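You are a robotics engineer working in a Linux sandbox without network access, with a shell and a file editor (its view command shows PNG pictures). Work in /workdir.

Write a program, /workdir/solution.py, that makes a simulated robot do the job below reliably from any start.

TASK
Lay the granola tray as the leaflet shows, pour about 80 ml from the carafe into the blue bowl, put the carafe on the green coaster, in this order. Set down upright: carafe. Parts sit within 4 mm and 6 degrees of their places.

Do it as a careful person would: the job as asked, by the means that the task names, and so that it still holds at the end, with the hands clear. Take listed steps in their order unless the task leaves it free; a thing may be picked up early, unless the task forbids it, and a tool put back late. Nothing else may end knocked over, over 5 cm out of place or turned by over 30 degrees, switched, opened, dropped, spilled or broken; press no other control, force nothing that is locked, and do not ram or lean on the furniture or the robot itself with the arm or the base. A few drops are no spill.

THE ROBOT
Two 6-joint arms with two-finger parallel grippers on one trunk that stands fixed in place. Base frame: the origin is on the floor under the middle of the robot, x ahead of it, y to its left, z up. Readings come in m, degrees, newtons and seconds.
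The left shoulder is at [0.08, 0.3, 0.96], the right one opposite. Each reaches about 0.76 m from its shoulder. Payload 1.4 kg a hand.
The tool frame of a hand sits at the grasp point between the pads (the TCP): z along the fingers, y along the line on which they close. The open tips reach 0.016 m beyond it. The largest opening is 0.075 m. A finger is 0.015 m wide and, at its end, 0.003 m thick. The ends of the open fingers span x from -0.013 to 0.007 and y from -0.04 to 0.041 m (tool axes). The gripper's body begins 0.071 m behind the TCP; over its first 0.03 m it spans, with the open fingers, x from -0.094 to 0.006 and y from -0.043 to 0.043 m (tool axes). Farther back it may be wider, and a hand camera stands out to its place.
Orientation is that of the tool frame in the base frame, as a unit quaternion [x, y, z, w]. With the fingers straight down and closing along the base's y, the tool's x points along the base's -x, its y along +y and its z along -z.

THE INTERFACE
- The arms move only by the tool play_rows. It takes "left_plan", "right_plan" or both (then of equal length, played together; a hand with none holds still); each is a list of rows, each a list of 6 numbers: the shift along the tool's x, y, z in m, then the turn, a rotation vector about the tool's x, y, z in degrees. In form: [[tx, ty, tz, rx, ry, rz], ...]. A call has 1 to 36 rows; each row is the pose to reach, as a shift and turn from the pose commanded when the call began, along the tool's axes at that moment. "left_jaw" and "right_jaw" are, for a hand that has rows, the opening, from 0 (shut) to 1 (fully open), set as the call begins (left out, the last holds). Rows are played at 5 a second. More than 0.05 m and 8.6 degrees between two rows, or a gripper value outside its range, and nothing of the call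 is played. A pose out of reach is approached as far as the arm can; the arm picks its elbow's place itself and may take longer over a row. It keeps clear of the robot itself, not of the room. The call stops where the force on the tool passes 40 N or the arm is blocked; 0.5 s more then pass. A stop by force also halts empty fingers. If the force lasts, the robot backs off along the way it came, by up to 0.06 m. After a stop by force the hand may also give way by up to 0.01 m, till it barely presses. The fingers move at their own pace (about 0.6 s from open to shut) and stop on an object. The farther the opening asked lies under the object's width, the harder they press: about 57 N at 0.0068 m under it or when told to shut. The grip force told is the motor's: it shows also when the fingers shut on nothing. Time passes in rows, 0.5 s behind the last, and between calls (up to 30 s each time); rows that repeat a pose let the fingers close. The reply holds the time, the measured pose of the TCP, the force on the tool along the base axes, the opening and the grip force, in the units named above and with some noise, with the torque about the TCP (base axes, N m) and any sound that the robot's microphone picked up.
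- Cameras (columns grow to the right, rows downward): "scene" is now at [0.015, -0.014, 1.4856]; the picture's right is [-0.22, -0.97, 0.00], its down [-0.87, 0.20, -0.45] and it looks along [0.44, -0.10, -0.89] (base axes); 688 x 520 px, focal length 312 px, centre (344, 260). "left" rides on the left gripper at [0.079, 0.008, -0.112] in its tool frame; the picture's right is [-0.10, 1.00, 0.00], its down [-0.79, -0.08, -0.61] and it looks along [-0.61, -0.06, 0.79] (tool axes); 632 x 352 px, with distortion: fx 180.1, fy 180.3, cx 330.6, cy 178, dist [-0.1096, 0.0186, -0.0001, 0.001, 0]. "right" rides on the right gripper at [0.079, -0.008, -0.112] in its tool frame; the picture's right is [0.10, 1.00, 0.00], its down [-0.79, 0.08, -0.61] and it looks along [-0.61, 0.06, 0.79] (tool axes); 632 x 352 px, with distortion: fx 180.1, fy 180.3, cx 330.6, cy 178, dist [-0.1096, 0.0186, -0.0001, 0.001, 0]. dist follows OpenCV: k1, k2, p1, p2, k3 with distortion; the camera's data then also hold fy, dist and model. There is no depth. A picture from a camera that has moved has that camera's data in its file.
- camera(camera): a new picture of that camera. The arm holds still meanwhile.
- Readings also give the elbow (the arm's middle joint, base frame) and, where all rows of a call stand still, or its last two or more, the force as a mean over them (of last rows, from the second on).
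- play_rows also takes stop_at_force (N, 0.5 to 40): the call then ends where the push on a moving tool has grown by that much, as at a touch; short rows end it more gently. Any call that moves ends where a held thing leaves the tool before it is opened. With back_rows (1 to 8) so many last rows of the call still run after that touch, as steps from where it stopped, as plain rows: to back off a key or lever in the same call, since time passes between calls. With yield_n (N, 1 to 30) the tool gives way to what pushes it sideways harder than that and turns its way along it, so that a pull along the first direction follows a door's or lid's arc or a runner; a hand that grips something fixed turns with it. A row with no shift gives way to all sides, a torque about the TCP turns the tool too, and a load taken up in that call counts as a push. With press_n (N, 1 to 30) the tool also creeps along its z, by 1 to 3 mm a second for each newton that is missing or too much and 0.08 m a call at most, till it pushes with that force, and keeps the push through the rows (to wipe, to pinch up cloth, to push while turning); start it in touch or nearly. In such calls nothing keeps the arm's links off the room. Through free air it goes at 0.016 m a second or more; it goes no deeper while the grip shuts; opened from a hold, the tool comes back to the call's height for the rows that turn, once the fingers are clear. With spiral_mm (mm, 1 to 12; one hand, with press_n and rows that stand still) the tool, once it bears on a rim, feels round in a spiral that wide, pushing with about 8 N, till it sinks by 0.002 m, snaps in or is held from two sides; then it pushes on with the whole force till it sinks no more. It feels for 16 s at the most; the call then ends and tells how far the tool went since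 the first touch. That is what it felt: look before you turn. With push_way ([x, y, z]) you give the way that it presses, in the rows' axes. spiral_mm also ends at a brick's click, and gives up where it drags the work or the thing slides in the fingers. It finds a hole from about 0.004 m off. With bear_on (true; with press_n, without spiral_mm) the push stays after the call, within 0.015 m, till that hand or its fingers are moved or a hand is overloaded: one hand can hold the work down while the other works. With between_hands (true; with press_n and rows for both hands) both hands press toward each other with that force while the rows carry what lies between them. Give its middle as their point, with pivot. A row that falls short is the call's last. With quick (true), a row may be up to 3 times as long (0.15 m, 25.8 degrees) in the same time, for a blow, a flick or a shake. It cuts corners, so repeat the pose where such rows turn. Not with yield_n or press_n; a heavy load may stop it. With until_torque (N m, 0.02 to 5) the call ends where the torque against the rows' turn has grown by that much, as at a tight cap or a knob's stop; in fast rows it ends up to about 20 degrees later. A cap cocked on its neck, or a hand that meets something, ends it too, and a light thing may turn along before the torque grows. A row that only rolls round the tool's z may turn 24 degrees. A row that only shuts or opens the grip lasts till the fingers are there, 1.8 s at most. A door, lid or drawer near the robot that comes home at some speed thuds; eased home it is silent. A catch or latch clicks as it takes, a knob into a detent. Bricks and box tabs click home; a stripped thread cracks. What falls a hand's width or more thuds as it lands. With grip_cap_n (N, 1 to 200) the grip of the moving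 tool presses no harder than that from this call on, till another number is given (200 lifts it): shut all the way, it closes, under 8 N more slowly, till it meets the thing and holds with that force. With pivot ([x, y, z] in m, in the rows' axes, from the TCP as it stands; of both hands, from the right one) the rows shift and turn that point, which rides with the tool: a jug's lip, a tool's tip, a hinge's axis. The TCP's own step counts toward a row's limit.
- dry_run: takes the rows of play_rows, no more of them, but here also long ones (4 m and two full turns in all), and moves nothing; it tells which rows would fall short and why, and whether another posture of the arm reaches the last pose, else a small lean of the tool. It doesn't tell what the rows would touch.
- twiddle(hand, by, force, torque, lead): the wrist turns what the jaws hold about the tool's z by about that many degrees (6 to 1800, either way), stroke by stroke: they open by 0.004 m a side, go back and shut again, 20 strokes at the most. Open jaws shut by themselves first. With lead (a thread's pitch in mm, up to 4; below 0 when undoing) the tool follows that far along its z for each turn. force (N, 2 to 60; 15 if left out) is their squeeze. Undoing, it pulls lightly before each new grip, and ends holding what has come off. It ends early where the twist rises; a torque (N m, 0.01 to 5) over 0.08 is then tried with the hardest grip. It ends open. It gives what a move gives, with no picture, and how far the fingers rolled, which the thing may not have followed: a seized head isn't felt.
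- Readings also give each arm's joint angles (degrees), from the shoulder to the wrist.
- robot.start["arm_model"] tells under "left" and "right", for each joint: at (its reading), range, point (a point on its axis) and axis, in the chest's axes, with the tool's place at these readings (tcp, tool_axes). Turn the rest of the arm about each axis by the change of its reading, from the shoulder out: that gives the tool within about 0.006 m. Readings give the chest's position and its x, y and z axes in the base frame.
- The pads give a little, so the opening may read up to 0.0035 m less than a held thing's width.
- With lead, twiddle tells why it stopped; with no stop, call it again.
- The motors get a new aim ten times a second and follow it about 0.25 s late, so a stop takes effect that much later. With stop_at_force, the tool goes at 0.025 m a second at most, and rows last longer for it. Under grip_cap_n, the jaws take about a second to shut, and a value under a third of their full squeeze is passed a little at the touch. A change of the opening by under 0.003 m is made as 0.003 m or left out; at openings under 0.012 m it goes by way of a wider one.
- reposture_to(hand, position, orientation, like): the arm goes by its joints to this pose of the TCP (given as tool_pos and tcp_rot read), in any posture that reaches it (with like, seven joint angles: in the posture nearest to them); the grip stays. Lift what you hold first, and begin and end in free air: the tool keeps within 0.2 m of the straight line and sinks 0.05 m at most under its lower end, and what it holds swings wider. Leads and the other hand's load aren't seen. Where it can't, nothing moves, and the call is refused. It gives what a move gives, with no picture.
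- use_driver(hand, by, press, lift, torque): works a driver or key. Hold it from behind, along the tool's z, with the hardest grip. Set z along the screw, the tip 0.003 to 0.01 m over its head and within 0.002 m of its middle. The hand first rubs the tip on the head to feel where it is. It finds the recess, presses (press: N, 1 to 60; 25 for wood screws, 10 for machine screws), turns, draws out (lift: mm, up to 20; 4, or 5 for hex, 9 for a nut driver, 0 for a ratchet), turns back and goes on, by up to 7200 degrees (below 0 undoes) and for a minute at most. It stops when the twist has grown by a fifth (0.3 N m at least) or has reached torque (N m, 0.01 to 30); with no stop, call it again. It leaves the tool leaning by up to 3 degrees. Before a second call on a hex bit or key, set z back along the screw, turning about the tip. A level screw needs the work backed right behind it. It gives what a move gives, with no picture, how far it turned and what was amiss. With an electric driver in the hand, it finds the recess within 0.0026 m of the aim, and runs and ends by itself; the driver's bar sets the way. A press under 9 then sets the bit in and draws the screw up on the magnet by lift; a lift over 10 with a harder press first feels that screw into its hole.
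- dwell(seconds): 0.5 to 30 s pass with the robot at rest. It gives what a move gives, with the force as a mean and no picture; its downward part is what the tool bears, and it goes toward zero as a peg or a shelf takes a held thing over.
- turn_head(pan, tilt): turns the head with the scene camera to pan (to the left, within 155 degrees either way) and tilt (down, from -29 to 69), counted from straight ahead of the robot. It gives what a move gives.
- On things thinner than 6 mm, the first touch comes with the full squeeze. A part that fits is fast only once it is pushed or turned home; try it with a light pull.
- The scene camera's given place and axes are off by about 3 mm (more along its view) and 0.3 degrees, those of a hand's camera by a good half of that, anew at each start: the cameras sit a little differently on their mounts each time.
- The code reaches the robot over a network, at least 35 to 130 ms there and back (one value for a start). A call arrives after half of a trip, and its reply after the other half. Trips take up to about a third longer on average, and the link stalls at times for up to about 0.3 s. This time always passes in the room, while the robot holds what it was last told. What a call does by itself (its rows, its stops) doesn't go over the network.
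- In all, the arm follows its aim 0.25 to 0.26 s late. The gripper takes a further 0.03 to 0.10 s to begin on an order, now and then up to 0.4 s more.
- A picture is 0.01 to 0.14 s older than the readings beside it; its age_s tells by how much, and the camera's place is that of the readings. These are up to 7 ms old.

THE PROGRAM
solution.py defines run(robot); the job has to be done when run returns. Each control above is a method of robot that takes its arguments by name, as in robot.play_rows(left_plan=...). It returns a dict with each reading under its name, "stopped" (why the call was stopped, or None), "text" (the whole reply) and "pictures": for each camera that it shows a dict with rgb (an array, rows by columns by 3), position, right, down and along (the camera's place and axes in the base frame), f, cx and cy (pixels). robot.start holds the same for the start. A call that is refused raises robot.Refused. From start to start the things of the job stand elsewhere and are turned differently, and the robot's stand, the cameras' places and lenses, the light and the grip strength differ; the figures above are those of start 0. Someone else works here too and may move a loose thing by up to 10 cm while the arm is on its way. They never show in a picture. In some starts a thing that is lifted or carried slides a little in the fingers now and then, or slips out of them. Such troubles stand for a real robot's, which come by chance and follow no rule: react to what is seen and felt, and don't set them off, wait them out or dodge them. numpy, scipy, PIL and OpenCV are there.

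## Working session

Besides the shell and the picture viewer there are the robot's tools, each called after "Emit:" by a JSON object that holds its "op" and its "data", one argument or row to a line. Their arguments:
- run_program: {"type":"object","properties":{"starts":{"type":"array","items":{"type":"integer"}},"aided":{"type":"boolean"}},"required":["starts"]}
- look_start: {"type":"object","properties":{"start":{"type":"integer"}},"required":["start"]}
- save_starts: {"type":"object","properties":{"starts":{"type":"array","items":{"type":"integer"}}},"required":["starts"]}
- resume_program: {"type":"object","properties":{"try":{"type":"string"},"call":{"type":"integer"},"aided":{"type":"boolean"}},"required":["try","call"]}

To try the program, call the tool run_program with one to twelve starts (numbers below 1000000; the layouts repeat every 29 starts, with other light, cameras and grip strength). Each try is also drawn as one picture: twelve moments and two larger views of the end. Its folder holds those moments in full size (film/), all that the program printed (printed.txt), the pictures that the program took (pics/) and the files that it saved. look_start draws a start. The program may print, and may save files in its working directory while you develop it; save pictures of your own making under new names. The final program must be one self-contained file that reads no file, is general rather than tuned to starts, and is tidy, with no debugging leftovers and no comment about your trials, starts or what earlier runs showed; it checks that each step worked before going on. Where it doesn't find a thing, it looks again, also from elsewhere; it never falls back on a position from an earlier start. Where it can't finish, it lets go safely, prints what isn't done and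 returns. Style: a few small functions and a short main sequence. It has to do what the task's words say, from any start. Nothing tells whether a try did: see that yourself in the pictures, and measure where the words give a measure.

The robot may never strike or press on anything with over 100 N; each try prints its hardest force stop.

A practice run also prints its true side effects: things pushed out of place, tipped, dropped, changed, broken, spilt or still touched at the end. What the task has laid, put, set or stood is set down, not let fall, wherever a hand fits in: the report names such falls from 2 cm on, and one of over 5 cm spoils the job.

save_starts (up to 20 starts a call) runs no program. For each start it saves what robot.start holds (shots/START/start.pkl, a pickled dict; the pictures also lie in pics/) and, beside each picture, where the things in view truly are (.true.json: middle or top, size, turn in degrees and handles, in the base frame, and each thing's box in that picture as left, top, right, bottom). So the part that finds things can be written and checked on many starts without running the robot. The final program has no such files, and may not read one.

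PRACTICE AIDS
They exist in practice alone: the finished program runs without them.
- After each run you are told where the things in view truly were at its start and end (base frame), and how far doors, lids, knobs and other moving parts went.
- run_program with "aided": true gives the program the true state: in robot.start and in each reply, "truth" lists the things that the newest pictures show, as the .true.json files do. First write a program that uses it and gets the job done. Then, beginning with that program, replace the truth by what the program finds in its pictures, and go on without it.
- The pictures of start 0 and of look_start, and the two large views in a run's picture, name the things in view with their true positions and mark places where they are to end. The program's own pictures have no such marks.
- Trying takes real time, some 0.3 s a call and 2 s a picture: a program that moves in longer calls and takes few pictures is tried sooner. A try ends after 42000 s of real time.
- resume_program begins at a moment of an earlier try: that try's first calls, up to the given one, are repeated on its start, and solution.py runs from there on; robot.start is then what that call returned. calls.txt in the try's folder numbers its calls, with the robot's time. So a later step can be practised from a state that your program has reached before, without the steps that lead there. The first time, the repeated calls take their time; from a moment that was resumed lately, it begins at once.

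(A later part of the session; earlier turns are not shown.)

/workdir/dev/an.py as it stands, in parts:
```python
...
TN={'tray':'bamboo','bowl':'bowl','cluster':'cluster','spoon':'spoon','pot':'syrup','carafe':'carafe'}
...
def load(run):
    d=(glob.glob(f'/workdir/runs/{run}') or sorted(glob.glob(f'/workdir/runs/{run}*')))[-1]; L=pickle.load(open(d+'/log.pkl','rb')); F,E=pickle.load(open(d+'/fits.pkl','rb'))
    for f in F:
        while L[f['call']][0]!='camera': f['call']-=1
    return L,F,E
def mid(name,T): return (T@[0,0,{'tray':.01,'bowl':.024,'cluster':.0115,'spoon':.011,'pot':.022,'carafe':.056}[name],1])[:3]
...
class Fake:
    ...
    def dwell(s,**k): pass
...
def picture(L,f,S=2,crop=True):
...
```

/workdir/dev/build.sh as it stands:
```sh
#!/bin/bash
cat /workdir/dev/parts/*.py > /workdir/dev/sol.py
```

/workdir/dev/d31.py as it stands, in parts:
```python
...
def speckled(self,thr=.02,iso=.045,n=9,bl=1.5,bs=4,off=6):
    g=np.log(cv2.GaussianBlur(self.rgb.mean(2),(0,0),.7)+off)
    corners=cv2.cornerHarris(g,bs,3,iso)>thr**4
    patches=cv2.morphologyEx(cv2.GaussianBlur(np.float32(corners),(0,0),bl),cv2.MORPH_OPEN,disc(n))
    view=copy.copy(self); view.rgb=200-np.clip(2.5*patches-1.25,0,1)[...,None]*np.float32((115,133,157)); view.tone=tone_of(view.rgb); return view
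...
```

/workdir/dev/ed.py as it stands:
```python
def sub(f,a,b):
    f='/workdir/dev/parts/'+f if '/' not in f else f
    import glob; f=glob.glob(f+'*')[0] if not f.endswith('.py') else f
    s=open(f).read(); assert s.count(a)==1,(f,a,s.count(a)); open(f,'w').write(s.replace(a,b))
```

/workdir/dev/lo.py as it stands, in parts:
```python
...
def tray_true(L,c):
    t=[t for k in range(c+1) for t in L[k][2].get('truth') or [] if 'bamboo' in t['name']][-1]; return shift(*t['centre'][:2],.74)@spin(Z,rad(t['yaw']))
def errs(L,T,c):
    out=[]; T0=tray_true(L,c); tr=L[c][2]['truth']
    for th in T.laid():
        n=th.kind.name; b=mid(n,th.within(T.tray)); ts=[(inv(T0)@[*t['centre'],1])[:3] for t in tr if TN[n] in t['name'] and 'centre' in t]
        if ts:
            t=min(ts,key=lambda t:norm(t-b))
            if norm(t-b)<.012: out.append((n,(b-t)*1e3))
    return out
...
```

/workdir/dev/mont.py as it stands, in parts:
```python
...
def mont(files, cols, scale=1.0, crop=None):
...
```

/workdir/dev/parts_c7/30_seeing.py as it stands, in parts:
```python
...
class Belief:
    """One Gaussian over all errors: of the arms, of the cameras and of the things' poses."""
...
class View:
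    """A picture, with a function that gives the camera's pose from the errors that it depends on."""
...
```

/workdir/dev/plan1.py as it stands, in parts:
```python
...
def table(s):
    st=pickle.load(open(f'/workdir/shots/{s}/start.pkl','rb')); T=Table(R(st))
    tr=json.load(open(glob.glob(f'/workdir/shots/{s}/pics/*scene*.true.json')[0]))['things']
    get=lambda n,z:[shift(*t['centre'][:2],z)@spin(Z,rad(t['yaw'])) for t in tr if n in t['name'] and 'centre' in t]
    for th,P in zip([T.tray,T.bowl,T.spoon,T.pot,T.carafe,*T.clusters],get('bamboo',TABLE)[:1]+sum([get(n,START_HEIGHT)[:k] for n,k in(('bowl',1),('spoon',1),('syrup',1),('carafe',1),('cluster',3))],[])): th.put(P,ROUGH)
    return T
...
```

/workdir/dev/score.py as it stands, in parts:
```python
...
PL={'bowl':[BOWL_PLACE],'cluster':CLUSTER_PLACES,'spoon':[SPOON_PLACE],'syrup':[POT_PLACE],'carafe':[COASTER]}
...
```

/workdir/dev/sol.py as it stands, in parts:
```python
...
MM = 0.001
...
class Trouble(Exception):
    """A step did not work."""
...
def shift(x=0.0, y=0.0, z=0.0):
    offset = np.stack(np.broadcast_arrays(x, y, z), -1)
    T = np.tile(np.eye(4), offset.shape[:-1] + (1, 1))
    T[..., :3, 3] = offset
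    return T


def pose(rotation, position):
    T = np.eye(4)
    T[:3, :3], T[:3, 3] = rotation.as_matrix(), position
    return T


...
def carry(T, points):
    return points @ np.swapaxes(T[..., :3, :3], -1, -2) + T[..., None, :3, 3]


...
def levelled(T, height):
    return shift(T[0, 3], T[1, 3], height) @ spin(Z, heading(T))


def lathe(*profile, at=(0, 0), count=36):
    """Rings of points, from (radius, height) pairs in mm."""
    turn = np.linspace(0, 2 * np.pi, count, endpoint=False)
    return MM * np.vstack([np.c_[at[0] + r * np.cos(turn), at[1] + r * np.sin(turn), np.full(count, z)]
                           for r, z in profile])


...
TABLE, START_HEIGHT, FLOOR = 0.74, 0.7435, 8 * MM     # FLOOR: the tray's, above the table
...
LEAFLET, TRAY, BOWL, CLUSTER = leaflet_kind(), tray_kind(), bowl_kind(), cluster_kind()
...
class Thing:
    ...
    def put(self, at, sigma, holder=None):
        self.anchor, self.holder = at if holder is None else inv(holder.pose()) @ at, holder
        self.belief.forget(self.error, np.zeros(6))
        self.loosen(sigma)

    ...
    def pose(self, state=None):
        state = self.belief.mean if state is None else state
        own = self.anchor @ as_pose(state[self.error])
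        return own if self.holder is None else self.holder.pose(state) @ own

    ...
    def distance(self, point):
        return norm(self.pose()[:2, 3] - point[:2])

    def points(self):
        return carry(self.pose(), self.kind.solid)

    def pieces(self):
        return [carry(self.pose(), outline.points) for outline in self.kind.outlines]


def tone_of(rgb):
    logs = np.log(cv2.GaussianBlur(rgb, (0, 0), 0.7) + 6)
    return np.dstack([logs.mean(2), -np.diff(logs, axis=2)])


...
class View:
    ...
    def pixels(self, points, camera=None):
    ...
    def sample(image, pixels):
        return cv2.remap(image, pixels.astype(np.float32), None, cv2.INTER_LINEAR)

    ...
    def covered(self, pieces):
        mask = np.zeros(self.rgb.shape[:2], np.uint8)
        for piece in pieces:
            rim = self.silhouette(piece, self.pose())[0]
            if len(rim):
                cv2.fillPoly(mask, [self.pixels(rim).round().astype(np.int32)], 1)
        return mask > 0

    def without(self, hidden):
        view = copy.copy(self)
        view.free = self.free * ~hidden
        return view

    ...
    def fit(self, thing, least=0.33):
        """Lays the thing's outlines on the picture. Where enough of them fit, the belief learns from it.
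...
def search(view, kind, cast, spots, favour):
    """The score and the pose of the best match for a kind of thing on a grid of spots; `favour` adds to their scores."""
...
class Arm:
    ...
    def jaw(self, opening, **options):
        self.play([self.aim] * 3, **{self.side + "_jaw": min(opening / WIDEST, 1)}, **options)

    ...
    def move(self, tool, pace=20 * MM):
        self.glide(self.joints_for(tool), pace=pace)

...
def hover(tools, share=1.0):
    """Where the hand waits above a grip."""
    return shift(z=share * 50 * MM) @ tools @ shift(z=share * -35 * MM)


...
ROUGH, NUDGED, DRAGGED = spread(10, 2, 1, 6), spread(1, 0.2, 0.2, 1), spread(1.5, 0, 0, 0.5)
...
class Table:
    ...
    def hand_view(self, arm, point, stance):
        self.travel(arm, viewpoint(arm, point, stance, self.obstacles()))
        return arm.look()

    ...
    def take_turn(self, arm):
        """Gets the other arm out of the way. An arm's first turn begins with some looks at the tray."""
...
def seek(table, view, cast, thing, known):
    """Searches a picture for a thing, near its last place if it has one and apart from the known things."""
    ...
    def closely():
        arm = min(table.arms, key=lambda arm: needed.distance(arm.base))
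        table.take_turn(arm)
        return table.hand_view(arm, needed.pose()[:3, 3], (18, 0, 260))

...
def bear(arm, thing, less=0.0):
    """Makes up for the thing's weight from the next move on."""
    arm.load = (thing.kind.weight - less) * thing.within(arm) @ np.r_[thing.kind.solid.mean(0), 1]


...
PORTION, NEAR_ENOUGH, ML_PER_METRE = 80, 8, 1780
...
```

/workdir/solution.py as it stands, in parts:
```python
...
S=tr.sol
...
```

```bash
cd /workdir/dev; cat > e1.py <<'E'
from ed import sub
sub('30','''        self.anchor = self.holder = self.origin = None
''','''        self.anchor = self.holder = self.origin = None
        self.blanks = []    # where a close look did not find it
''')
sub('30','''    def edges(self, pixels''','''    def speckled(self):
        """The picture with only its speckled patches, brown on white. Nothing else tells oats from wood."""
        corners = np.float32(cv2.cornerHarris(self.tone[..., 0], 4, 3, 0.04) > 1.2e-6)
        disc = cv2.getStructuringElement(cv2.MORPH_ELLIPSE, (9, 9))
        patches = cv2.morphologyEx(cv2.GaussianBlur(corners, (0, 0), 1.5), cv2.MORPH_OPEN, disc)
        view = copy.copy(self)
        view.rgb = 200 - np.clip(2.5 * patches - 1.25, 0, 1)[..., None] * np.float32((115, 133, 157))
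        view.tone = tone_of(view.rgb)
        return view

    def edges(self, pixels''')
sub('60','''    def see(self, view, thing):''','''    def over_tray(self, points):
        return (np.abs(carry(inv(self.tray.pose()), points)[..., :2]) < (0.15, 0.115)).all(-1)

    def over_bowl(self, points):
        return norm((points - self.bowl.pose()[:3, 3])[..., :2], axis=-1) < 50 * MM

    def see(self, view, thing):''')
sub('60','''        if thing.kind is CLUSTER and thing.distance(self.bowl.pose()[:3, 3]) < 50 * MM:
''','''        if thing.kind is CLUSTER and self.over_bowl(thing.pose()[:3, 3]):
''')
sub('60','''        return view.without(hidden).fit(thing)
''','''        elif thing.kind is CLUSTER and self.over_tray(thing.points()).any():
            return view.without(hidden).fit(thing, least=0.6) or view.speckled().without(hidden).fit(thing)
        return view.without(hidden).fit(thing)
''')
sub('60','''        x, y, _ = np.moveaxis(carry(inv(table.tray.pose()), spots), -1, 0)
        spots[(np.abs(x) < 0.15) & (np.abs(y) < 0.115), Z] = TABLE + FLOOR + 2 * MM
''','''        favour -= sum(0.15 * (norm((spots - blank)[..., :2], axis=2) < 15 * MM) for blank in thing.blanks)
        spots[table.over_tray(spots), Z] = TABLE + FLOOR + 2 * MM
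''')
sub('60','''    score, at = search(view.without(hidden), kind, cast, spots, favour)
''','''    tries = [(view, favour)]
    if kind is CLUSTER and table.bowl in table.others():
        wood = table.over_tray(spots) & ~table.over_bowl(spots)
        close = norm(spots - view.pose()[:3, 3], axis=2) < 0.27
        tries = [(view, favour - wood), (view.speckled(), np.where(wood & close, 0.12 + favour, -1))]
    score, at = max((search(picture.without(hidden), kind, cast, spots, favour) for picture, favour in tries),
                    key=lambda match: match[0])
''')
sub('60','''    def closely():
        arm = min(table.arms, key=lambda arm: needed.distance(arm.base))
        table.take_turn(arm)
        return table.hand_view(arm, needed.pose()[:3, 3], (18, 0, 260))

    if needed.kind is CLUSTER and needed.origin is not None and needed.holder is None:
        yield closely()
''','''    def closely():
        for arm in sorted(table.arms, key=lambda arm: needed.distance(arm.base)):
            for stance in CLOSE_STANCES:
                with suppress(Trouble):
                    table.take_turn(arm)
                    yield table.hand_view(arm, needed.pose()[:3, 3], stance)

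    if needed.kind is CLUSTER and needed.origin is not None and needed.holder is None:
        yield from itertools.islice(closely(), 3)
''')
sub('60','''    if needed in table.others():
        yield closely()
''','''    if needed in table.others():
        yield from closely()
''')
sub('60','''WIDE_STANCES, STEEP_STANCES = ((36, 0, 360), (48, 35, 310), (40, -35, 320)), ((18, 30, 230), (18, -30, 230))
''','''WIDE_STANCES = (36, 0, 360), (48, 35, 310), (40, -35, 320)
STEEP_STANCES = (18, 30, 230), (18, -30, 230)
CLOSE_STANCES = (18, 0, 220), (30, 60, 200), (30, -60, 200)
''')
sub('70','''            raise Trouble(f"the {kind.name} is not where it was")
''','''            thing.blanks.append(thing.pose()[:3, 3])
            raise Trouble(f"the {kind.name} is not where it was")
''')
sub('70','''    thing.origin = thing.pose()
''','''    thing.origin, thing.blanks = thing.pose(), []
''')
sub('70','''    arm.move(hover(arm.pose(), 0.5), pace=12 * MM)
    arm.move(hover(arm.pose(), 0.5))
''','''    withdraw(arm)
''')
sub('70','''def release(arm''','''def withdraw(arm):
    for pace in (12 * MM, 20 * MM):
        with suppress(Trouble):
            arm.move(hover(arm.pose(), 0.5), pace=pace)


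def release(arm''')
sub('70','''            arm.move(hover(arm.pose()), pace=12 * MM)
''','''            withdraw(arm)
''')
sub('70','''            thing.put(levelled((thing.pose() + thing.origin) / 2, START_HEIGHT), ROUGH)
''','''            thing.put(levelled(thing.pose(), START_HEIGHT), ROUGH)
''')
sub('70','''if thing.distance(point) < 0.1 else None)''','''if thing.distance(point) < 0.1 or thing is table.bowl else None)''')
sub('80','''        table.robot.dwell(seconds=3)
''','''        table.robot.dwell(seconds=3)
        bear(arm, carafe, less=0.01 * PORTION)
''')
sub('80','rad([94, 90, 86, 82, 78, 74, 70, 66, 60])','rad([95, 91, 87, 83, 79, 75, 71, 67, 61])')
E
python3 e1.py && ./build.sh && python3 -c "import sol"; cat score.py | head -50; python3 - <<'E'
import sys; sys.path.insert(0,'/workdir/dev')
from d29 import *
import sol
hit=miss=fp=0; errs=[]
for run,c,T,v,C in D:
    th=T.clusters[0]
    for o in T.clusters[1:]: o.anchor=None
    for x in C:
        hid=v.covered(T.bowl.pieces())|(v.free<.5); vis=v.sample((~hid).astype(np.float32),v.pixels(x+lathe((12,0),(6,5),count=8))[None]).mean()
        keep=T.belief.mean.copy(),T.belief.cov.copy(); th.put(shift(*(x+(.02,.02,-.0115))),ROUGH); th.origin=np.eye(4)
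        others=[]
        for o,y in zip(T.clusters[1:],[y for y in C if y is not x and norm(y-x)>1e-6]): o.put(shift(*(y-(0,0,.0115))),ROUGH); others.append(o)
        ok=seek(T,v,np.zeros(3),th,others); e=norm((mid('cluster',th.pose())-x)[:2])*1e3; T.belief.mean,T.belief.cov=keep
        good=vis>.85 and norm(x-v.pose()[:3,3])<.26
        if ok and e>20: fp+=1; print('false',run,c,(inv(T.tray.pose())@th.pose())[:3,3]*1e3,e)
        elif ok: hit+=1; errs.append(e)
        elif good: miss+=1
print(hit,miss,fp,np.percentile(errs,[50,80,95]))
E
```

```text
"""true errors of the laid parts, from the last truth in the log"""
from an import *
PL={'bowl':[BOWL_PLACE],'cluster':CLUSTER_PLACES,'spoon':[SPOON_PLACE],'syrup':[POT_PLACE],'carafe':[COASTER]}
def state(L,upto=None):
    out={}; T0=None
    for i,(n,k,r) in enumerate(L[:upto]):
        tr=r.get('truth') or []
        for t in tr:
            if 'bamboo' in t['name']: T0=shift(*t['centre'][:2],.74)@spin(Z,rad(t['yaw']))
        for t in tr:
            for nm,ps in PL.items():
                if nm in t['name'] and 'centre' in t and T0 is not None:
                    c=(inv(T0)@[*t['centre'],1])[:3]; j=int(np.argmin([norm(c[:2]-p[:2,3]) for p in ps])); e=(c-ps[j][:3,3])*1e3
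                    if nm=='cluster' and norm(e[:2])>16: continue
                    out[nm,j]=(e,(t['yaw']-deg(heading(T0@ps[j]))+180)%360-180,t['tilt'],i)
    return out
def line(o): return ' '.join('%s(%.0f,%.0f)%s%s%s'%(n[:2],*e[:2],'y%.0f'%y if n=='spoon' else '','t%.0f'%t if t>2 else '','!' if norm(e[:2])>3.3 else '') for (n,j),(e,y,t,i) in sorted(o.items()))
if __name__=='__main__':
  for run in sys.argv[1:]:
    for d in sorted(glob.glob(f'/workdir/runs/{run}*'),key=lambda d:int(d.split('start')[-1])):
        L,F,E=load(d.split('/')[-1]+'/'); print(d.split('/')[-1],len(L),line(state(L)),'| picks',''.join(r[0][0].upper()+r[1][:2]+' ' for c,n,r in E if n=='pick'))
        for c,n,r in E:
            if n in('TROUBLE pick','TROUBLE set_down','TROUBLE pour','TROUBLE survey','TROUBLE let_go'): print('     ',c,n[8:],r[:110])
        for c,n,r in E:
            if n=='pour':
                i=[i for i,x in enumerate(L) if i>c and x[0]=='dwell' and x[1]['seconds']==3]
                for i in i[:1]:
                    f=[f for f in F if f['call']>i][0]; held=[g for g in F if g['call']<i and g['name']=='carafe'][-1]; s=int(r[0]=='right')
                    P=f['tools'][s]@inv(held['tools'][s])@held['pose']; print('      pour at',i,'believed %.1f'%deg(slant(P)),'true',[t['tilt'] for t in L[f['call']][2]['truth'] if t['name']=='carafe'],'at45 %.1f/%.0f'%err(L,held)[2:],'before',line({k:v for k,v in state(L,c).items() if k[0]=='cluster'}))
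false 13 129 [ 29.3 -34.7  10. ] 143.7234494405321
false 13 151 [-38.7  64.7  10. ] 138.65521922415599
false 13 151 [-38.7  64.7  10. ] 121.81394483892059
false 13 157 [136.4  71.1  10. ] 165.79972510793453
false 13 163 [-37.7 -27.8  10. ] 126.07957999167299
false 13 165 [-86.   35.8  10. ] 78.55732261923346
false 13 165 [-86.   35.8  10. ] 95.84668531199233
false 24 149 [-76.4  48.6  10. ] 113.41730041437664
false 24 149 [-76.4  48.6  10. ] 119.29863442881684
45 7 9 [ 4.6 10.  16. ]
```

```bash
cd /workdir/dev; python3 - <<'E'
from ed import sub
sub('60','axis=-1) < 50 * MM','axis=-1) < 58 * MM')
E
./build.sh; head -6 full.txt > inj.txt; cat >> inj.txt <<'E'
def main(robot):
    rng=np.random.default_rng(int(abs(robot.start['right_tool_pos'][1])*1e4)); bring0=S.bring; n=[0,rng.integers(1,4)]
    def bring(table,arm,thing,at):
        n[0]+=thing.kind is CLUSTER
        if thing.kind is CLUSTER and n[0]==n[1]:
            B=table.bowl.pose()[:3,3]; d=(thing.pose()[:3,3]-B)*(1,1,0); p=B+d/norm(d)*rng.uniform(.075,.11); at=at.copy(); at[:3,3]=p+(0,0,.045)
            bring0(table,arm,thing,at); arm.jaw(.04); arm.jaw(0); raise Trouble('injected')
        bring0(table,arm,thing,at)
    S.bring=bring; S.run(robot)
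E
cp inj.txt ../solution.py; head -7 ../solution.py
```

```text
import sys; sys.path.insert(0,'/workdir/dev')
import importlib.util
spec=importlib.util.spec_from_file_location('mytrace','/workdir/dev/spy.py'); tr=importlib.util.module_from_spec(spec); spec.loader.exec_module(tr)
from sol import *
S=tr.sol
def run(robot): tr.go(robot,main)
def main(robot):
```

Emit:
{"op": "run_program", "data": {
  "starts": [12,16,19,21,22,23],
  "aided": true
}}

```text
start 12: the program ran to its end; ended at 734 s after 338 calls; force stops 0; side effects: none; picture: runs/027_start12/film.png
truly, at the start (base frame, m): blue bowl middle [0.511, 0.19, 0.768], turned -94.0 degrees; breakfast spoon middle [0.34, -0.461, 0.754], turned -104.0 degrees; syrup pot middle [0.469, -0.421, 0.766], turned 166.0 degrees; large granola cluster middle [0.383, 0.312, 0.755], turned -94.0 degrees; large granola cluster middle [0.359, 0.244, 0.755], turned -44.0 degrees; large granola cluster middle [0.375, 0.174, 0.755], turned 6.0 degrees; bamboo granola tray middle [0.42, -0.074, 0.75], turned -176.0 degrees; carafe middle [0.447, -0.566, 0.8], turned 166.0 degrees; green coaster top [0.516, -0.003, 0.752], turned 4.0 degrees; breakfast parts tray middle [0.454, 0.238, 0.745], turned -94.0 degrees; breakfast fittings tray middle [0.413, -0.479, 0.745], turned 166.0 degrees; breakfast leaflet middle [0.742, -0.073, 0.873], turned -85.0 degrees
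truly, at the end (base frame, m): blue bowl middle [0.429, -0.086, 0.772], turned -106.0 degrees; breakfast spoon middle [0.34, -0.461, 0.754], turned -104.0 degrees; syrup pot middle [0.469, -0.421, 0.766], turned 166.0 degrees; large granola cluster middle [0.429, -0.105, 0.763], turned 112.0 degrees; large granola cluster middle [0.41, -0.079, 0.761], turned -144.0 degrees; large granola cluster middle [0.444, -0.075, 0.763], turned -19.0 degrees; bamboo granola tray middle [0.42, -0.074, 0.75], turned -176.0 degrees; carafe middle [0.447, -0.566, 0.8], turned 166.0 degrees; green coaster top [0.516, -0.003, 0.752], turned 4.0 degrees; breakfast fittings tray middle [0.413, -0.479, 0.745], turned 166.0 degrees
injected; looking again
the cluster is not where it was; looking again
the cluster is not where it was; looking again
the cluster is not where it was; looking again
the cluster is not where it was; looking again
the cluster is not where it was; looking again
the cluster is not where it was; looking again
the cluster is not where it was; looking again
Not done: lay the tray, pour the milk, put the carafe on the coaster (it did not work with the cluster)

start 16: the program ran to its end; ended at 890 s after 373 calls; force stops 0; side effects: none; picture: runs/027_start16/film.png
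truly, at the start (base frame, m): blue bowl middle [0.551, 0.294, 0.768], turned -92.0 degrees; breakfast spoon middle [0.448, -0.397, 0.754], turned -76.0 degrees; syrup pot middle [0.543, -0.301, 0.766], turned -166.0 degrees; large granola cluster middle [0.421, 0.413, 0.755], turned -92.0 degrees; large granola cluster middle [0.398, 0.344, 0.755], turned -42.0 degrees; large granola cluster middle [0.416, 0.274, 0.755], turned 8.0 degrees; bamboo granola tray middle [0.474, 0.044, 0.75], turned 13.0 degrees; carafe middle [0.593, -0.438, 0.8], turned -166.0 degrees; green coaster top [0.391, -0.041, 0.752], turned -167.0 degrees; breakfast parts tray middle [0.493, 0.341, 0.745], turned -92.0 degrees; breakfast fittings tray middle [0.521, -0.379, 0.745], turned -166.0 degrees
truly, at the end (base frame, m): blue bowl middle [0.463, 0.053, 0.772], turned -153.0 degrees; breakfast spoon middle [0.448, -0.397, 0.754], turned -76.0 degrees; syrup pot middle [0.543, -0.301, 0.766], turned -166.0 degrees; large granola cluster middle [0.458, 0.074, 0.763], turned 133.0 degrees; large granola cluster middle [0.438, 0.15, 0.771], turned -130.0 degrees; large granola cluster middle [0.448, 0.04, 0.763], turned 99.0 degrees; bamboo granola tray middle [0.474, 0.044, 0.75], turned 13.0 degrees; carafe middle [0.593, -0.438, 0.8], turned -166.0 degrees; green coaster top [0.391, -0.041, 0.752], turned -167.0 degrees
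injected; looking again
the cluster is not where it was; looking again
the cluster is not where it was; looking again
the cluster is not where it was; looking again
the cluster is not where it was; looking again
the cluster is not where it was; looking again
the cluster is not where it was; looking again
not found: cluster; looking again
not found: cluster; looking again
Not done: lay the tray, pour the milk, put the carafe on the coaster (it did not work with the cluster)

start 19: the program ran to its end; ended at 1039 s after 396 calls; force stops 0; side effects: none; picture: runs/027_start19/film.png
truly, at the start (base frame, m): blue bowl middle [0.557, 0.31, 0.768], turned -90.0 degrees; breakfast spoon middle [0.577, -0.35, 0.756], turned 132.0 degrees; syrup pot middle [0.538, -0.479, 0.769], turned 42.0 degrees; large granola cluster middle [0.422, 0.424, 0.755], turned -90.0 degrees; large granola cluster middle [0.402, 0.355, 0.755], turned -40.0 degrees; large granola cluster middle [0.423, 0.285, 0.755], turned 10.0 degrees; bamboo granola tray middle [0.476, -0.029, 0.75], turned 17.0 degrees; carafe middle [0.43, -0.381, 0.801], turned 42.0 degrees; green coaster top [0.399, -0.12, 0.752], turned -163.0 degrees; breakfast parts tray middle [0.497, 0.355, 0.745], turned -90.0 degrees; breakfast fittings tray middle [0.521, -0.4, 0.747], turned 42.0 degrees
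truly, at the end (base frame, m): blue bowl middle [0.467, -0.022, 0.772], turned -152.0 degrees; breakfast spoon middle [0.577, -0.35, 0.756], turned 132.0 degrees; syrup pot middle [0.538, -0.479, 0.769], turned 42.0 degrees; large granola cluster middle [0.422, 0.424, 0.755], turned -90.0 degrees; large granola cluster middle [0.402, 0.355, 0.755], turned -40.0 degrees; large granola cluster middle [0.459, -0.001, 0.763], turned 4.0 degrees; bamboo granola tray middle [0.476, -0.029, 0.75], turned 17.0 degrees; carafe middle [0.43, -0.381, 0.801], turned 42.0 degrees; green coaster top [0.399, -0.12, 0.752], turned -163.0 degrees
injected; looking again
the cluster is not where it was; looking again
the cluster is not where it was; looking again
the cluster is not where it was; looking again
the cluster is not where it was; looking again
the cluster is not where it was; looking again
the cluster is not where it was; looking again
the cluster is not where it was; looking again
not found: cluster; looking again
not found: cluster; looking again
the cluster is not where it was; looking again
the cluster is not where it was; looking again
Not done: lay the tray, pour the milk, put the carafe on the coaster (it did not work with the cluster)

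start 21: the program ran to its end; ended at 906 s after 421 calls; force stops 0; side effects: none; picture: runs/027_start21/film.png
truly, at the start (base frame, m): blue bowl middle [0.546, 0.278, 0.768], turned -89.0 degrees; breakfast spoon middle [0.452, -0.421, 0.754], turned -105.0 degrees; syrup pot middle [0.582, -0.384, 0.766], turned 165.0 degrees; large granola cluster middle [0.408, 0.389, 0.755], turned -89.0 degrees; large granola cluster middle [0.39, 0.319, 0.755], turned -39.0 degrees; large granola cluster middle [0.412, 0.25, 0.755], turned 11.0 degrees; bamboo granola tray middle [0.486, -0.005, 0.75], turned -88.0 degrees; carafe middle [0.558, -0.528, 0.8], turned 165.0 degrees; green coaster top [0.418, 0.093, 0.752], turned 92.0 degrees; breakfast parts tray middle [0.485, 0.321, 0.745], turned -89.0 degrees; breakfast fittings tray middle [0.525, -0.441, 0.745], turned 165.0 degrees; granola bar middle [0.66, -0.77, 0.748], turned -87.0 degrees
truly, at the end (base frame, m): blue bowl middle [0.497, 0.002, 0.772], turned -125.0 degrees; breakfast spoon middle [0.452, -0.421, 0.754], turned -105.0 degrees; syrup pot middle [0.582, -0.384, 0.766], turned 165.0 degrees; large granola cluster middle [0.517, 0.0, 0.763], turned -157.0 degrees; large granola cluster middle [0.491, 0.015, 0.763], turned -14.0 degrees; large granola cluster middle [0.489, -0.017, 0.763], turned -3.0 degrees; bamboo granola tray middle [0.486, -0.005, 0.75], turned -88.0 degrees; carafe middle [0.558, -0.528, 0.8], turned 165.0 degrees; green coaster top [0.418, 0.093, 0.752], turned 92.0 degrees
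injected; looking again
the cluster is not where it was; looking again
the cluster is not where it was; looking again
the cluster is not where it was; looking again
not found: cluster; looking again
not found: cluster; looking again
not found: cluster; looking again
not found: cluster; looking again
Not done: lay the tray, pour the milk, put the carafe on the coaster (it did not work with the cluster)

start 22: the program ran to its end; ended at 978 s after 574 calls; force stops 0; side effects: none; picture: runs/027_start22/film.png
truly, at the start (base frame, m): blue bowl middle [0.445, 0.347, 0.768], turned -93.0 degrees; breakfast spoon middle [0.456, -0.395, 0.754], turned 30.0 degrees; syrup pot middle [0.338, -0.33, 0.766], turned -61.0 degrees; large granola cluster middle [0.317, 0.47, 0.755], turned -93.0 degrees; large granola cluster middle [0.294, 0.401, 0.755], turned -43.0 degrees; large granola cluster middle [0.31, 0.331, 0.755], turned 7.0 degrees; bamboo granola tray middle [0.377, 0.078, 0.75], turned -15.0 degrees; carafe middle [0.457, -0.245, 0.8], turned -61.0 degrees; green coaster top [0.263, 0.042, 0.752], turned 165.0 degrees; breakfast fittings tray middle [0.419, -0.33, 0.745], turned -61.0 degrees; breakfast parts tray middle [0.388, 0.396, 0.745], turned -93.0 degrees; breakfast leaflet middle [0.68, 0.127, 0.873], turned -91.0 degrees; granola bar middle [0.56, -0.67, 0.748], turned -87.0 degrees
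truly, at the end (base frame, m): blue bowl middle [0.372, 0.091, 0.772], turned -160.0 degrees; breakfast spoon middle [0.48, 0.051, 0.758], turned 75.0 degrees; syrup pot middle [0.291, 0.172, 0.77], turned 145.0 degrees; large granola cluster middle [0.352, 0.085, 0.763], turned -172.0 degrees; large granola cluster middle [0.376, 0.109, 0.763], turned 110.0 degrees; large granola cluster middle [0.382, 0.079, 0.762], turned 135.0 degrees; bamboo granola tray middle [0.376, 0.078, 0.75], turned -15.0 degrees; carafe middle [0.263, 0.041, 0.808], turned 3.0 degrees; green coaster top [0.263, 0.041, 0.752], turned 165.0 degrees; breakfast parts tray middle [0.388, 0.396, 0.745], turned -93.0 degrees; breakfast fittings tray middle [0.419, -0.33, 0.745], turned -60.0 degrees
injected; looking again
the cluster is not where it was; looking again
the cluster is not where it was; looking again
the cluster is not where it was; looking again
the fingers missed the cluster; looking again
the fingers missed the cluster; looking again
serve 1.5548186645599003 right
levels 0.076 0.0325 82.45872007816317
the cluster is not where it was set down
77 ml poured

start 23: the program ran to its end; ended at 937 s after 541 calls; force stops 0; side effects: none; picture: runs/027_start23/film.png
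truly, at the start (base frame, m): blue bowl middle [0.496, 0.347, 0.768], turned -90.0 degrees; breakfast spoon middle [0.403, -0.287, 0.755], turned -157.0 degrees; syrup pot middle [0.512, -0.366, 0.768], turned 113.0 degrees; large granola cluster middle [0.36, 0.46, 0.755], turned -90.0 degrees; large granola cluster middle [0.341, 0.39, 0.755], turned -40.0 degrees; large granola cluster middle [0.362, 0.321, 0.755], turned 10.0 degrees; bamboo granola tray middle [0.424, 0.035, 0.75], turned 156.0 degrees; carafe middle [0.384, -0.435, 0.802], turned 113.0 degrees; green coaster top [0.541, 0.055, 0.752], turned -24.0 degrees; breakfast fittings tray middle [0.432, -0.356, 0.747], turned 113.0 degrees; breakfast parts tray middle [0.436, 0.391, 0.745], turned -90.0 degrees; breakfast leaflet middle [0.735, 0.106, 0.873], turned -87.0 degrees; granola bar middle [0.61, -0.67, 0.748], turned -87.0 degrees
truly, at the end (base frame, m): blue bowl middle [0.424, 0.019, 0.772], turned -119.0 degrees; breakfast spoon middle [0.323, 0.077, 0.758], turned -113.0 degrees; syrup pot middle [0.497, -0.072, 0.77], turned 110.0 degrees; large granola cluster middle [0.416, 0.002, 0.763], turned -91.0 degrees; large granola cluster middle [0.443, 0.022, 0.763], turned -124.0 degrees; large granola cluster middle [0.411, 0.036, 0.763], turned -121.0 degrees; bamboo granola tray middle [0.424, 0.035, 0.75], turned 156.0 degrees; carafe middle [0.546, 0.058, 0.808], turned -152.0 degrees; green coaster top [0.542, 0.054, 0.752], turned -24.0 degrees; breakfast parts tray middle [0.438, 0.396, 0.745], turned -90.0 degrees; breakfast fittings tray middle [0.432, -0.356, 0.747], turned 113.0 degrees
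injected; looking again
serve 1.2694712053134942 right
levels 0.07150000000000001 0.0275 84.2395032525133
78 ml poured
```

```bash
cd /workdir/dev; python3 score.py 027 | cut -c1-200 | grep -v "pour at"; cat > tl.py <<'E'
"""tl.py RUN lo hi: events with the believed and true cluster places in the tray frame"""
from an import *
from lo import tray_true
L,F,E=load(sys.argv[1]+'/'); lo,hi=int(sys.argv[2]),int(sys.argv[3]); name=sys.argv[4] if len(sys.argv)>4 else 'cluster'; out=[]
for c,n,r in E:
    if lo<=c<=hi and n not in('settle','lay','TROUBLE lay','release'): out.append((c+.5,'\n== %s %s'%(n,r[:40] if isinstance(r,str) else '')))
for f in F:
    if lo<=f['call']<=hi and f['name']==name:
        c=f['call']; d=f['debug']; b=mid(name,inv(f['tray'])@f['pose'])*1e3; T0=tray_true(L,c); ts=[(inv(T0)@[*t['centre'],1])[:3]*1e3 for t in L[c][2]['truth'] if TN[name] in t['name']]
        t=min(ts,key=lambda t:norm(t-b)) if ts else b*0
        out.append((c,'%d%s#%d%s %s (%.0f,%.0f,%.0f)e%.0f'%(c,L[c][1]['camera'][0],f['snap']['i']-6,'*'*f['held'],('%d/%d'%(d['good'].sum(),len(d['good'])) if d else '-')+('' if f['ok'] else 'F'),*b,norm(t-b))))
print(' | '.join(t for _,t in sorted(out,key=lambda x:x[0])))
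E

```

```text
027_start12 339 bo(-2,1) ca(107,558)! cl(-1,-0) cl(-1,0) cl(-1,2)t122 sp(-1,380)y-18! sy(83,282)! | picks Lbo Lcl Rcl Lcl Rcl Rcl Rcl Rcl Rcl Rcl Rcl Rcl 
      175 set_down injected
      226 pick the cluster is not where it was
      235 pick the cluster is not where it was
      262 pick the cluster is not where it was
      271 pick the cluster is not where it was
      299 pick the cluster is not where it was
      328 pick the cluster is not where it was
      335 pick the cluster is not where it was
027_start16 374 bo(-3,-1) ca(108,-431)! cl(-3,1) cl(-3,-0) sp(-233,-424)y-179! sy(98,-420)! | picks Lbo Lcl Lcl Lcl Lcl Lcl Lcl Lcl Lcl Lcl 
      168 set_down injected
      178 pick the cluster is not where it was
      192 pick the cluster is not where it was
      199 pick the cluster is not where it was
      208 pick the cluster is not where it was
      247 pick the cluster is not where it was
      281 pick the cluster is not where it was
      327 survey not found: cluster
      372 survey not found: cluster
027_start19 397 bo(-1,-3) ca(-47,-258)! cl(-2,0) sp(-105,-337)y25! sy(36,-516)! | picks Lbo Lcl Lcl Rcl Rcl Rcl Lcl Rcl Rcl Rcl Rcl Rcl 
      77 set_down injected
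      96 pick the cluster is not where it was
      112 pick the cluster is not where it was
      173 pick the cluster is not where it was
      197 pick the cluster is not where it was
      219 pick the cluster is not where it was
      244 pick the cluster is not where it was
      268 pick the cluster is not where it was
      308 survey not found: cluster
      345 survey not found: cluster
      368 pick the cluster is not where it was
      392 pick the cluster is not where it was
027_start21 422 bo(-1,-1) ca(625,119)! cl(2,-0) cl(3,3)! cl(1,0) sp(307,-48)y-107! sy(490,15)! | picks Lbo Lcl Lcl Lcl Lcl Lcl Lcl Rcl 
      173 set_down injected
      227 pick the cluster is not where it was
      238 pick the cluster is not where it was
      254 pick the cluster is not where it was
      297 survey not found: cluster
      338 survey not found: cluster
      379 survey not found: cluster
      420 survey not found: cluster
027_start22 575 bo(-1,-0) ca(0,0) cl(-2,-2) cl(-2,-2) cl(-5,0)t114! sp(-1,1)y0 sy(2,1) | picks Lbo Lcl Lcl Lcl Lcl Lcl Lcl Lcl Lcl Lcl Rsp Lsp Rpo Lbo Rcl Rcl Rca 
      153 set_down injected
      165 pick the cluster is not where it was
      177 pick the cluster is not where it was
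      188 pick the cluster is not where it was
      207 pick the fingers missed the cluster
      229 pick the fingers missed the cluster
027_start23 542 bo(-1,3) ca(-2,-6)! cl(-0,2) cl(0,2) cl(1,2) sp(1,3)y1 sy(-2,0) | picks Lbo Lcl Lcl Lcl Lcl Lcl Lcl Rsp Rpo Lbo Lcl Rca 
      166 set_down injected
```

```bash
cd /workdir/dev; for a in "12 172 240" "21 170 240" "19 74 115" "16 165 200"; do set -- $a; echo; echo START $1; python3 tl.py 027_start$1 $2 $3; done
```

```text
START 12
172l#2* 21/26 (36,-325,39)e6 | 
== set_down  | 
== TROUBLE set_down injected | 
== let_go  | 
== survey  | 181l#2 0/25F (0,-71,22)e7 | 181l#2 16/25 (-2,-72,21)e9 | 
== pick  | 186r#2 -F (-2,-72,21)e9 | 186r#2 -F (-2,-72,21)e9 | 189r#2 -F (-2,-72,21)e9 | 189r#2 -F (-2,-72,21)e9 | 193r#2 -F (-2,-72,21)e7 | 193r#2 -F (-2,-72,21)e7 | 195r#2 -F (-2,-72,21)e5 | 195r#2 -F (-2,-72,21)e5 | 197r#2* -F (0,-69,40)e4 | 197r#2* -F (0,-69,40)e4 | 
== set_down  | 200r#2* 18/27 (11,3,54)e6 | 202r#2* 19/27 (11,3,48)e7 | 205r#2* -F (11,2,31)e6 | 208r#2* -F (10,3,26)e6 | 
== look_over  | 214r#0 28/28 (-7,31,24)e1 | 214r#1 23/24 (-23,2,24)e1 | 214r#2 22/26 (8,3,24)e3 | 216r#0 23/24 (-7,31,24)e1 | 216r#1 20/22 (-23,2,24)e2 | 216r#2 14/26 (8,3,24)e3 | 
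== survey  | 
== pick  | 222r#2 13/26 (8,3,24)e4 | 226r#2 6/24F (8,3,24)e4 | 226r#2 6/24F (8,3,24)e4 | 
== TROUBLE pick the cluster is not where it was | 
== let_go  | 
== survey  | 232r#2 5/35F (-111,94,22)e122 | 232r#2 9/34F (-111,94,22)e122 | 
== pick  | 235r#2 2/26F (-111,95,22)e122 | 235r#2 0/26F (-111,95,22)e122 | 235r#2 3/26F (-111,95,22)e122 | 235r#2 0/26F (-111,95,22)e122 | 
== TROUBLE pick the cluster is not where it was | 
== let_go  | 
== survey 

START 21
170l#2* 23/27 (-333,-77,38)e4 | 
== set_down  | 
== TROUBLE set_down injected | 
== let_go  | 
== survey  | 178l#2 10/29F (-91,-15,22)e5 | 178l#2 18/29 (-88,-14,22)e5 | 
== pick  | 181l#2 5/27F (-88,-14,22)e5 | 181l#2 12/27 (-88,-13,21)e5 | 187l#2 7/31F (-88,-13,21)e5 | 187l#2 25/31 (-88,-13,21)e4 | 193l#2 14/36F (-88,-13,21)e5 | 193l#2 16/36 (-88,-13,21)e5 | 198l#2 12/25F (-88,-13,21)e6 | 198l#2 12/25 (-88,-13,21)e7 | 200l#2* 13/26F (-91,-17,39)e6 | 200l#2* 16/25 (-90,-16,41)e6 | 
== set_down  | 202l#2* 19/26 (-22,1,53)e7 | 204l#2* 23/26 (-24,3,49)e6 | 208l#2* -F (-23,4,33)e5 | 211l#2* -F (-23,3,26)e6 | 
== look_over  | 216l#0 27/27 (12,2,23)e1 | 216l#1 20/24 (-4,32,24)e1 | 216l#2 23/27 (-21,3,24)e3 | 218l#0 19/21 (11,2,24)e1 | 218l#1 14/18 (-4,32,24)e1 | 218l#2 11/19 (-21,4,24)e2 | 
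== survey  | 
== pick  | 224l#2 12/21 (-20,4,24)e2 | 227l#2 7/18F (-20,4,24)e2 | 227l#2 7/18F (-20,4,24)e2 | 
== TROUBLE pick the cluster is not where it was | 
== let_go  | 
== survey  | 231l#2 18/27 (-20,6,22)e1 | 
== pick  | 234l#2 11/21 (-20,5,22)e1 | 238l#2 6/18F (-20,5,22)e1 | 238l#2 6/18F (-20,5,22)e1 | 
== TROUBLE pick the cluster is not where it was | 
== let_go  | 
== survey 

START 19
74l#0* 20/28 (35,319,38)e4 | 
== set_down  | 
== TROUBLE set_down injected | 
== let_go  | 
== survey  | 82l#0 0/27F (-2,85,22)e13 | 82l#0 16/27 (3,90,22)e7 | 84l#1 18/24 (37,388,15)e5 | 90s#2 17/24 (77,452,15)e4 | 
== pick  | 93l#0 6/28F (3,90,22)e7 | 93l#0 5/28F (3,90,22)e7 | 93l#0 6/28F (3,90,22)e7 | 93l#0 10/28 (7,89,21)e6 | 96l#0 6/32F (7,89,21)e6 | 96l#0 9/32F (7,89,21)e6 | 96l#0 6/32F (7,89,21)e6 | 96l#0 9/32F (7,89,21)e6 | 
== TROUBLE pick the cluster is not where it was | 
== let_go  | 
== survey  | 100l#0 0/33F (-76,71,22)e86 | 100l#0 14/33 (-80,69,22)e90 | 100l#1 2/29F (3,91,22)e6 | 100l#1 21/29 (1,92,22)e6 | 102l#2 16/24 (73,446,15)e9 | 
== pick  | 112r#0 0/29F (-80,69,22)e90 | 112r#0 0/29F (-80,69,22)e90 | 112r#0 0/29F (-80,69,22)e90 | 112r#0 0/29F (-80,69,22)e90 | 
== TROUBLE pick the cluster is not where it was | 
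== let_go  | 
== survey 

START 16
165l#2* 27/29 (-12,314,40)e5 | 
== set_down  | 
== TROUBLE set_down injected | 
== let_go  | 
== survey  | 175l#2 11/25F (-9,113,22)e10 | 175l#2 17/25 (-6,113,22)e11 | 
== pick  | 178l#2 8/29F (-6,113,22)e11 | 178l#2 5/28F (-6,113,22)e11 | 178l#2 7/28F (-6,113,22)e11 | 178l#2 8/29F (-6,113,22)e11 | 
== TROUBLE pick the cluster is not where it was | 
== let_go  | 
== survey  | 184l#2 15/31F (-11,106,22)e11 | 184l#2 20/31 (-9,111,21)e10 | 
== pick  | 187l#2 6/28F (-9,111,21)e10 | 187l#2 7/28F (-9,111,21)e10 | 187l#2 6/28F (-9,111,21)e10 | 187l#2 10/28 (-10,109,22)e9 | 192l#2 0/33F (-11,109,22)e9 | 192l#2 7/32F (-11,109,22)e9 | 192l#2 0/33F (-11,109,22)e9 | 192l#2 7/32F (-11,109,22)e9 | 
== TROUBLE pick the cluster is not where it was | 
== let_go  | 
== survey  | 196l#2 4/27F (-19,105,22)e14 | 196l#2 9/27 (-13,109,21)e10 | 
== pick  | 199l#2 5/28F (-13,109,21)e10 | 199l#2 2/28F (-13,109,21)e10 | 199l#2 6/28F (-13,109,21)e10 | 199l#2 2/28F (-13,109,21)e10 | 
== TROUBLE pick the cluster is not where it was | 
== let_go 
```

```bash
cd /workdir/dev; cat > sh.py <<'E'
"""sh.py RUN:call:name ...: fits from several runs, with the speckle picture beside"""
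from an import *
ims=[]; C={}
for x in sys.argv[1:]:
    run,c,n=x.split(':'); 
    if run not in C: C[run]=load(run+'/')
    L,F,E=C[run]; f=[f for f in F if f['call']<=int(c) and f['name']==n][-1]; a=picture(L,f,4,True); ims.append(cv2.resize(a,(300,300)))
    if n=='cluster':
        p=list(L[f['call']][2]['pictures'].values())[0]; keep=p['rgb']; p['rgb']=View(p,Belief(),lambda s:f['cam'],[]).speckled().rgb.astype(np.uint8); ims.append(cv2.resize(picture(L,f,4,True),(300,300))); p['rgb']=keep
cv2.imwrite('a.png',U.mont(ims,min(len(ims),4),1))
E
python3 sh.py 027_start12:226:cluster 027_start21:227:cluster 027_start19:93:cluster 027_start19:96:cluster 027_start16:178:cluster 027_start16:192:cluster 027_start19:112:cluster 027_start21:187:cluster
```

```text
(no output)
```

View /workdir/dev/a.png

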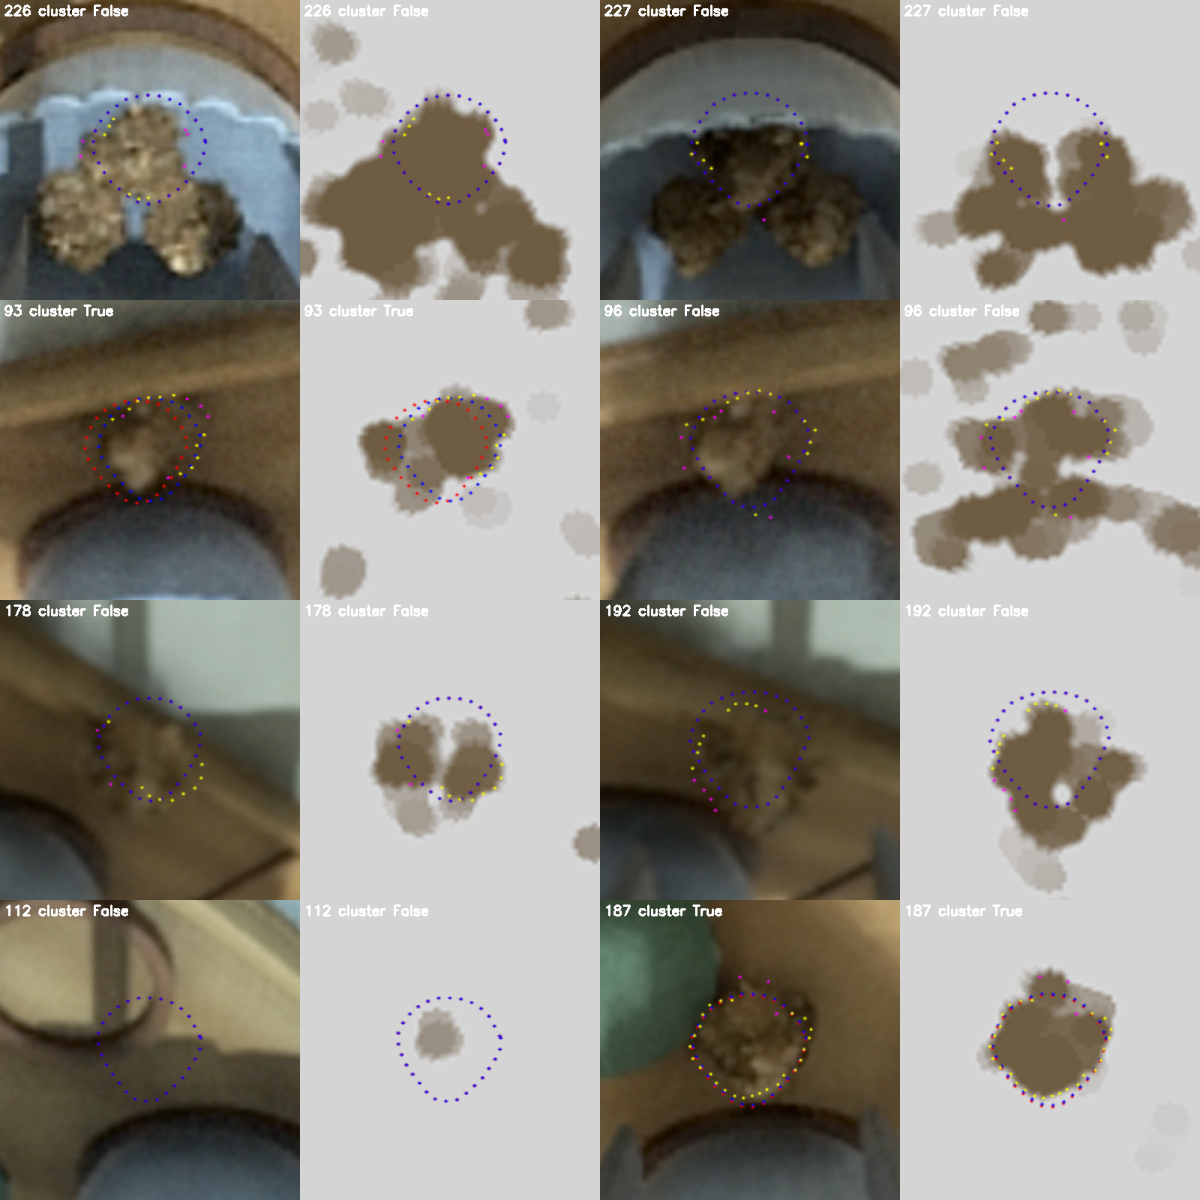

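```bash
cd /workdir/dev; cat > tb.py <<'E'
"""tb.py RUN name: belief against truth (tray frame, mm off the place) at each look_over"""
from an import *
from lo import tray_true
from score import PL
L,F,E=load(sys.argv[1]+'/'); name=sys.argv[2]; P=PL[TN[name]][0][:2,3]; out=[]; last=None
for c,n,r in E:
    if n=='pick': out.append((c+.5,'\n%d %s%s:'%(c,r[0][0].upper(),r[1][:2])))
    if n=='look_over':
        for k in sorted({f['call'] for f in F if f['call']>c})[:2]:
            for f in [f for f in F if f['call']==k and f['name']==name][-1:]:
                ts=[t for t in L[k][2]['truth'] if TN[name] in t['name']]; d=f['debug']
                if ts: out.append((k,'b%s t%s %s'%((mid(name,inv(f['tray'])@f['pose'])[:2]-P)*1e3,((inv(tray_true(L,k))@[*ts[0]['centre'],1])[:2]-P)*1e3,'%d/%d'%(d['good'].sum(),len(d['good'])) if d else '-')))
print(' '.join(t for _,t in sorted(out,key=lambda x:x[0])))
E
python3 tb.py 027_start22 bowl; python3 tb.py 027_start23 bowl;  python3 tb.py 027_start23 carafe | tail -2; python3 tb.py 027_start16 bowl | head -4;python3 tb.py 027_start19 bowl | head -4
```

```text
6 Lbo: b[-0.2 -0.3] t[-1.2 -0.5] 96/97 b[-0.2 -0.2] t[-1.2 -0.5] 98/98 
49 Lcl: b[-0.1 -0.4] t[-1.2 -0.5] 80/82 b[ 0.2 -0.4] t[-1.2 -0.5] 95/95 
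90 Lcl: b[-0.1 -0.5] t[-0.  -1.2] 96/97 b[ 0.  -0.4] t[-0.  -1.2] 84/85 
130 Lcl: 
158 Lcl: 
169 Lcl: 
181 Lcl: 
192 Lcl: 
214 Lcl: 
234 Lcl: b[ 0.7 -1.9] t[ 1.5 -2.9] 105/105 b[ 0.5 -2.5] t[ 1.5 -2.9] 106/106 
274 Rsp: b[ 0.8 -2.7] t[ 1.5 -2.9] 102/108 b[ 1.2 -3.4] t[ 1.5 -2.9] 112/122 
321 Lsp: b[ 0.6 -2.7] t[ 1.5 -2.9] 92/95 b[ 0.9 -2.8] t[ 1.5 -2.9] 77/99 
358 Rpo: b[ 0.7 -2.8] t[ 1.5 -2.9] 85/93 b[ 0.6 -2.9] t[ 1.5 -2.9] 86/108 
400 Lbo: b[-1.2 -1.2] t[-0.7 -2.4] 94/94 b[-1.1 -1.5] t[-0.7 -2.4] 96/97 
439 Rcl: b[-1.7  0.6] t[-0.8  1.7] 100/112 b[-1.7  0.7] t[-0.8  1.7] 94/100 
477 Rcl: b[-2.   0.4] t[-1.2 -0.5] 112/129 b[-1.7  0.8] t[-1.2 -0.5] 94/125 
518 Rca: b[-1.8 -0.4] t[-1.2 -0.5] 58/58 b[-2.1 -0.4] t[-1.2 -0.5] 33/51

6 Lbo: b[ 0.2 -0.3] t[ 0.7 -0.1] 103/105 b[ 0.4 -0.4] t[ 0.7 -0.1] 103/105 
50 Lcl: b[1.2 0.1] t[2.5 0.7] 100/101 b[ 1.9 -1.2] t[2.5 0.7] 109/119 
94 Lcl: b[-0.3  0.8] t[-1.9  0.9] 98/100 b[-1.2  1. ] t[-1.9  0.9] 113/119 
141 Lcl: 
186 Lcl: b[-2.5  1.1] t[-2.3  1.8] 101/102 b[-2.4  0.9] t[-2.3  1.8] 114/116 
236 Lcl: b[-1.9  1. ] t[-2.3  1.8] 86/90 b[-1.9  0.6] t[-2.3  1.8] 87/89 
283 Lcl: b[-2.1  1. ] t[-2.3  1.8] 131/133 b[-1.8  0.7] t[-2.3  1.8] 103/105 
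330 Rsp: b[-2.2  1.5] t[-2.3  1.8] 93/125 b[-2.1  1.4] t[-2.3  1.8] 72/92 
367 Rpo: b[-2.8  2. ] t[-2.3  1.8] 60/74 b[-2.7  1.7] t[-2.3  1.8] 111/127 
405 Lbo: b[1.4 0.2] t[1.6 0.3] 100/104 b[0.9 0.3] t[1.6 0.3] 94/100 
446 Lcl: b[0.1 2. ] t[-0.5  2.6] 83/89 b[-0.1  1.9] t[-0.5  2.6] 83/86 
488 Rca: b[-0.8  3. ] t[-0.5  2.6] 88/95 b[-0.5  3.2] t[-0.5  2.6] 71/79
446 Lcl: 
488 Rca: b[-2.2 -2.1] t[-2.1 -5.6] 63/93 b[-2.3 -2.6] t[-2.1 -5.6] 51/91

6 Lbo: b[-0.3 -0.8] t[ 0.2 -1.4] 94/97 b[-0.2 -1. ] t[ 0.2 -1.4] 94/98 
58 Lcl: b[-1.9 -0.3] t[-2.7 -0.8] 114/116 b[-1.3 -0.8] t[-2.7 -0.8] 79/99 
102 Lcl: b[-2.  -0.2] t[-2.7 -0.8] 87/89 b[-1.7 -0.2] t[-2.7 -0.8] 118/120 

8 Lbo: b[-0.4 -1.6] t[-0.3 -1.7] 87/94 b[-0.3 -1.6] t[-0.3 -1.7] 106/115 
55 Lcl: 
90 Lcl: 
```

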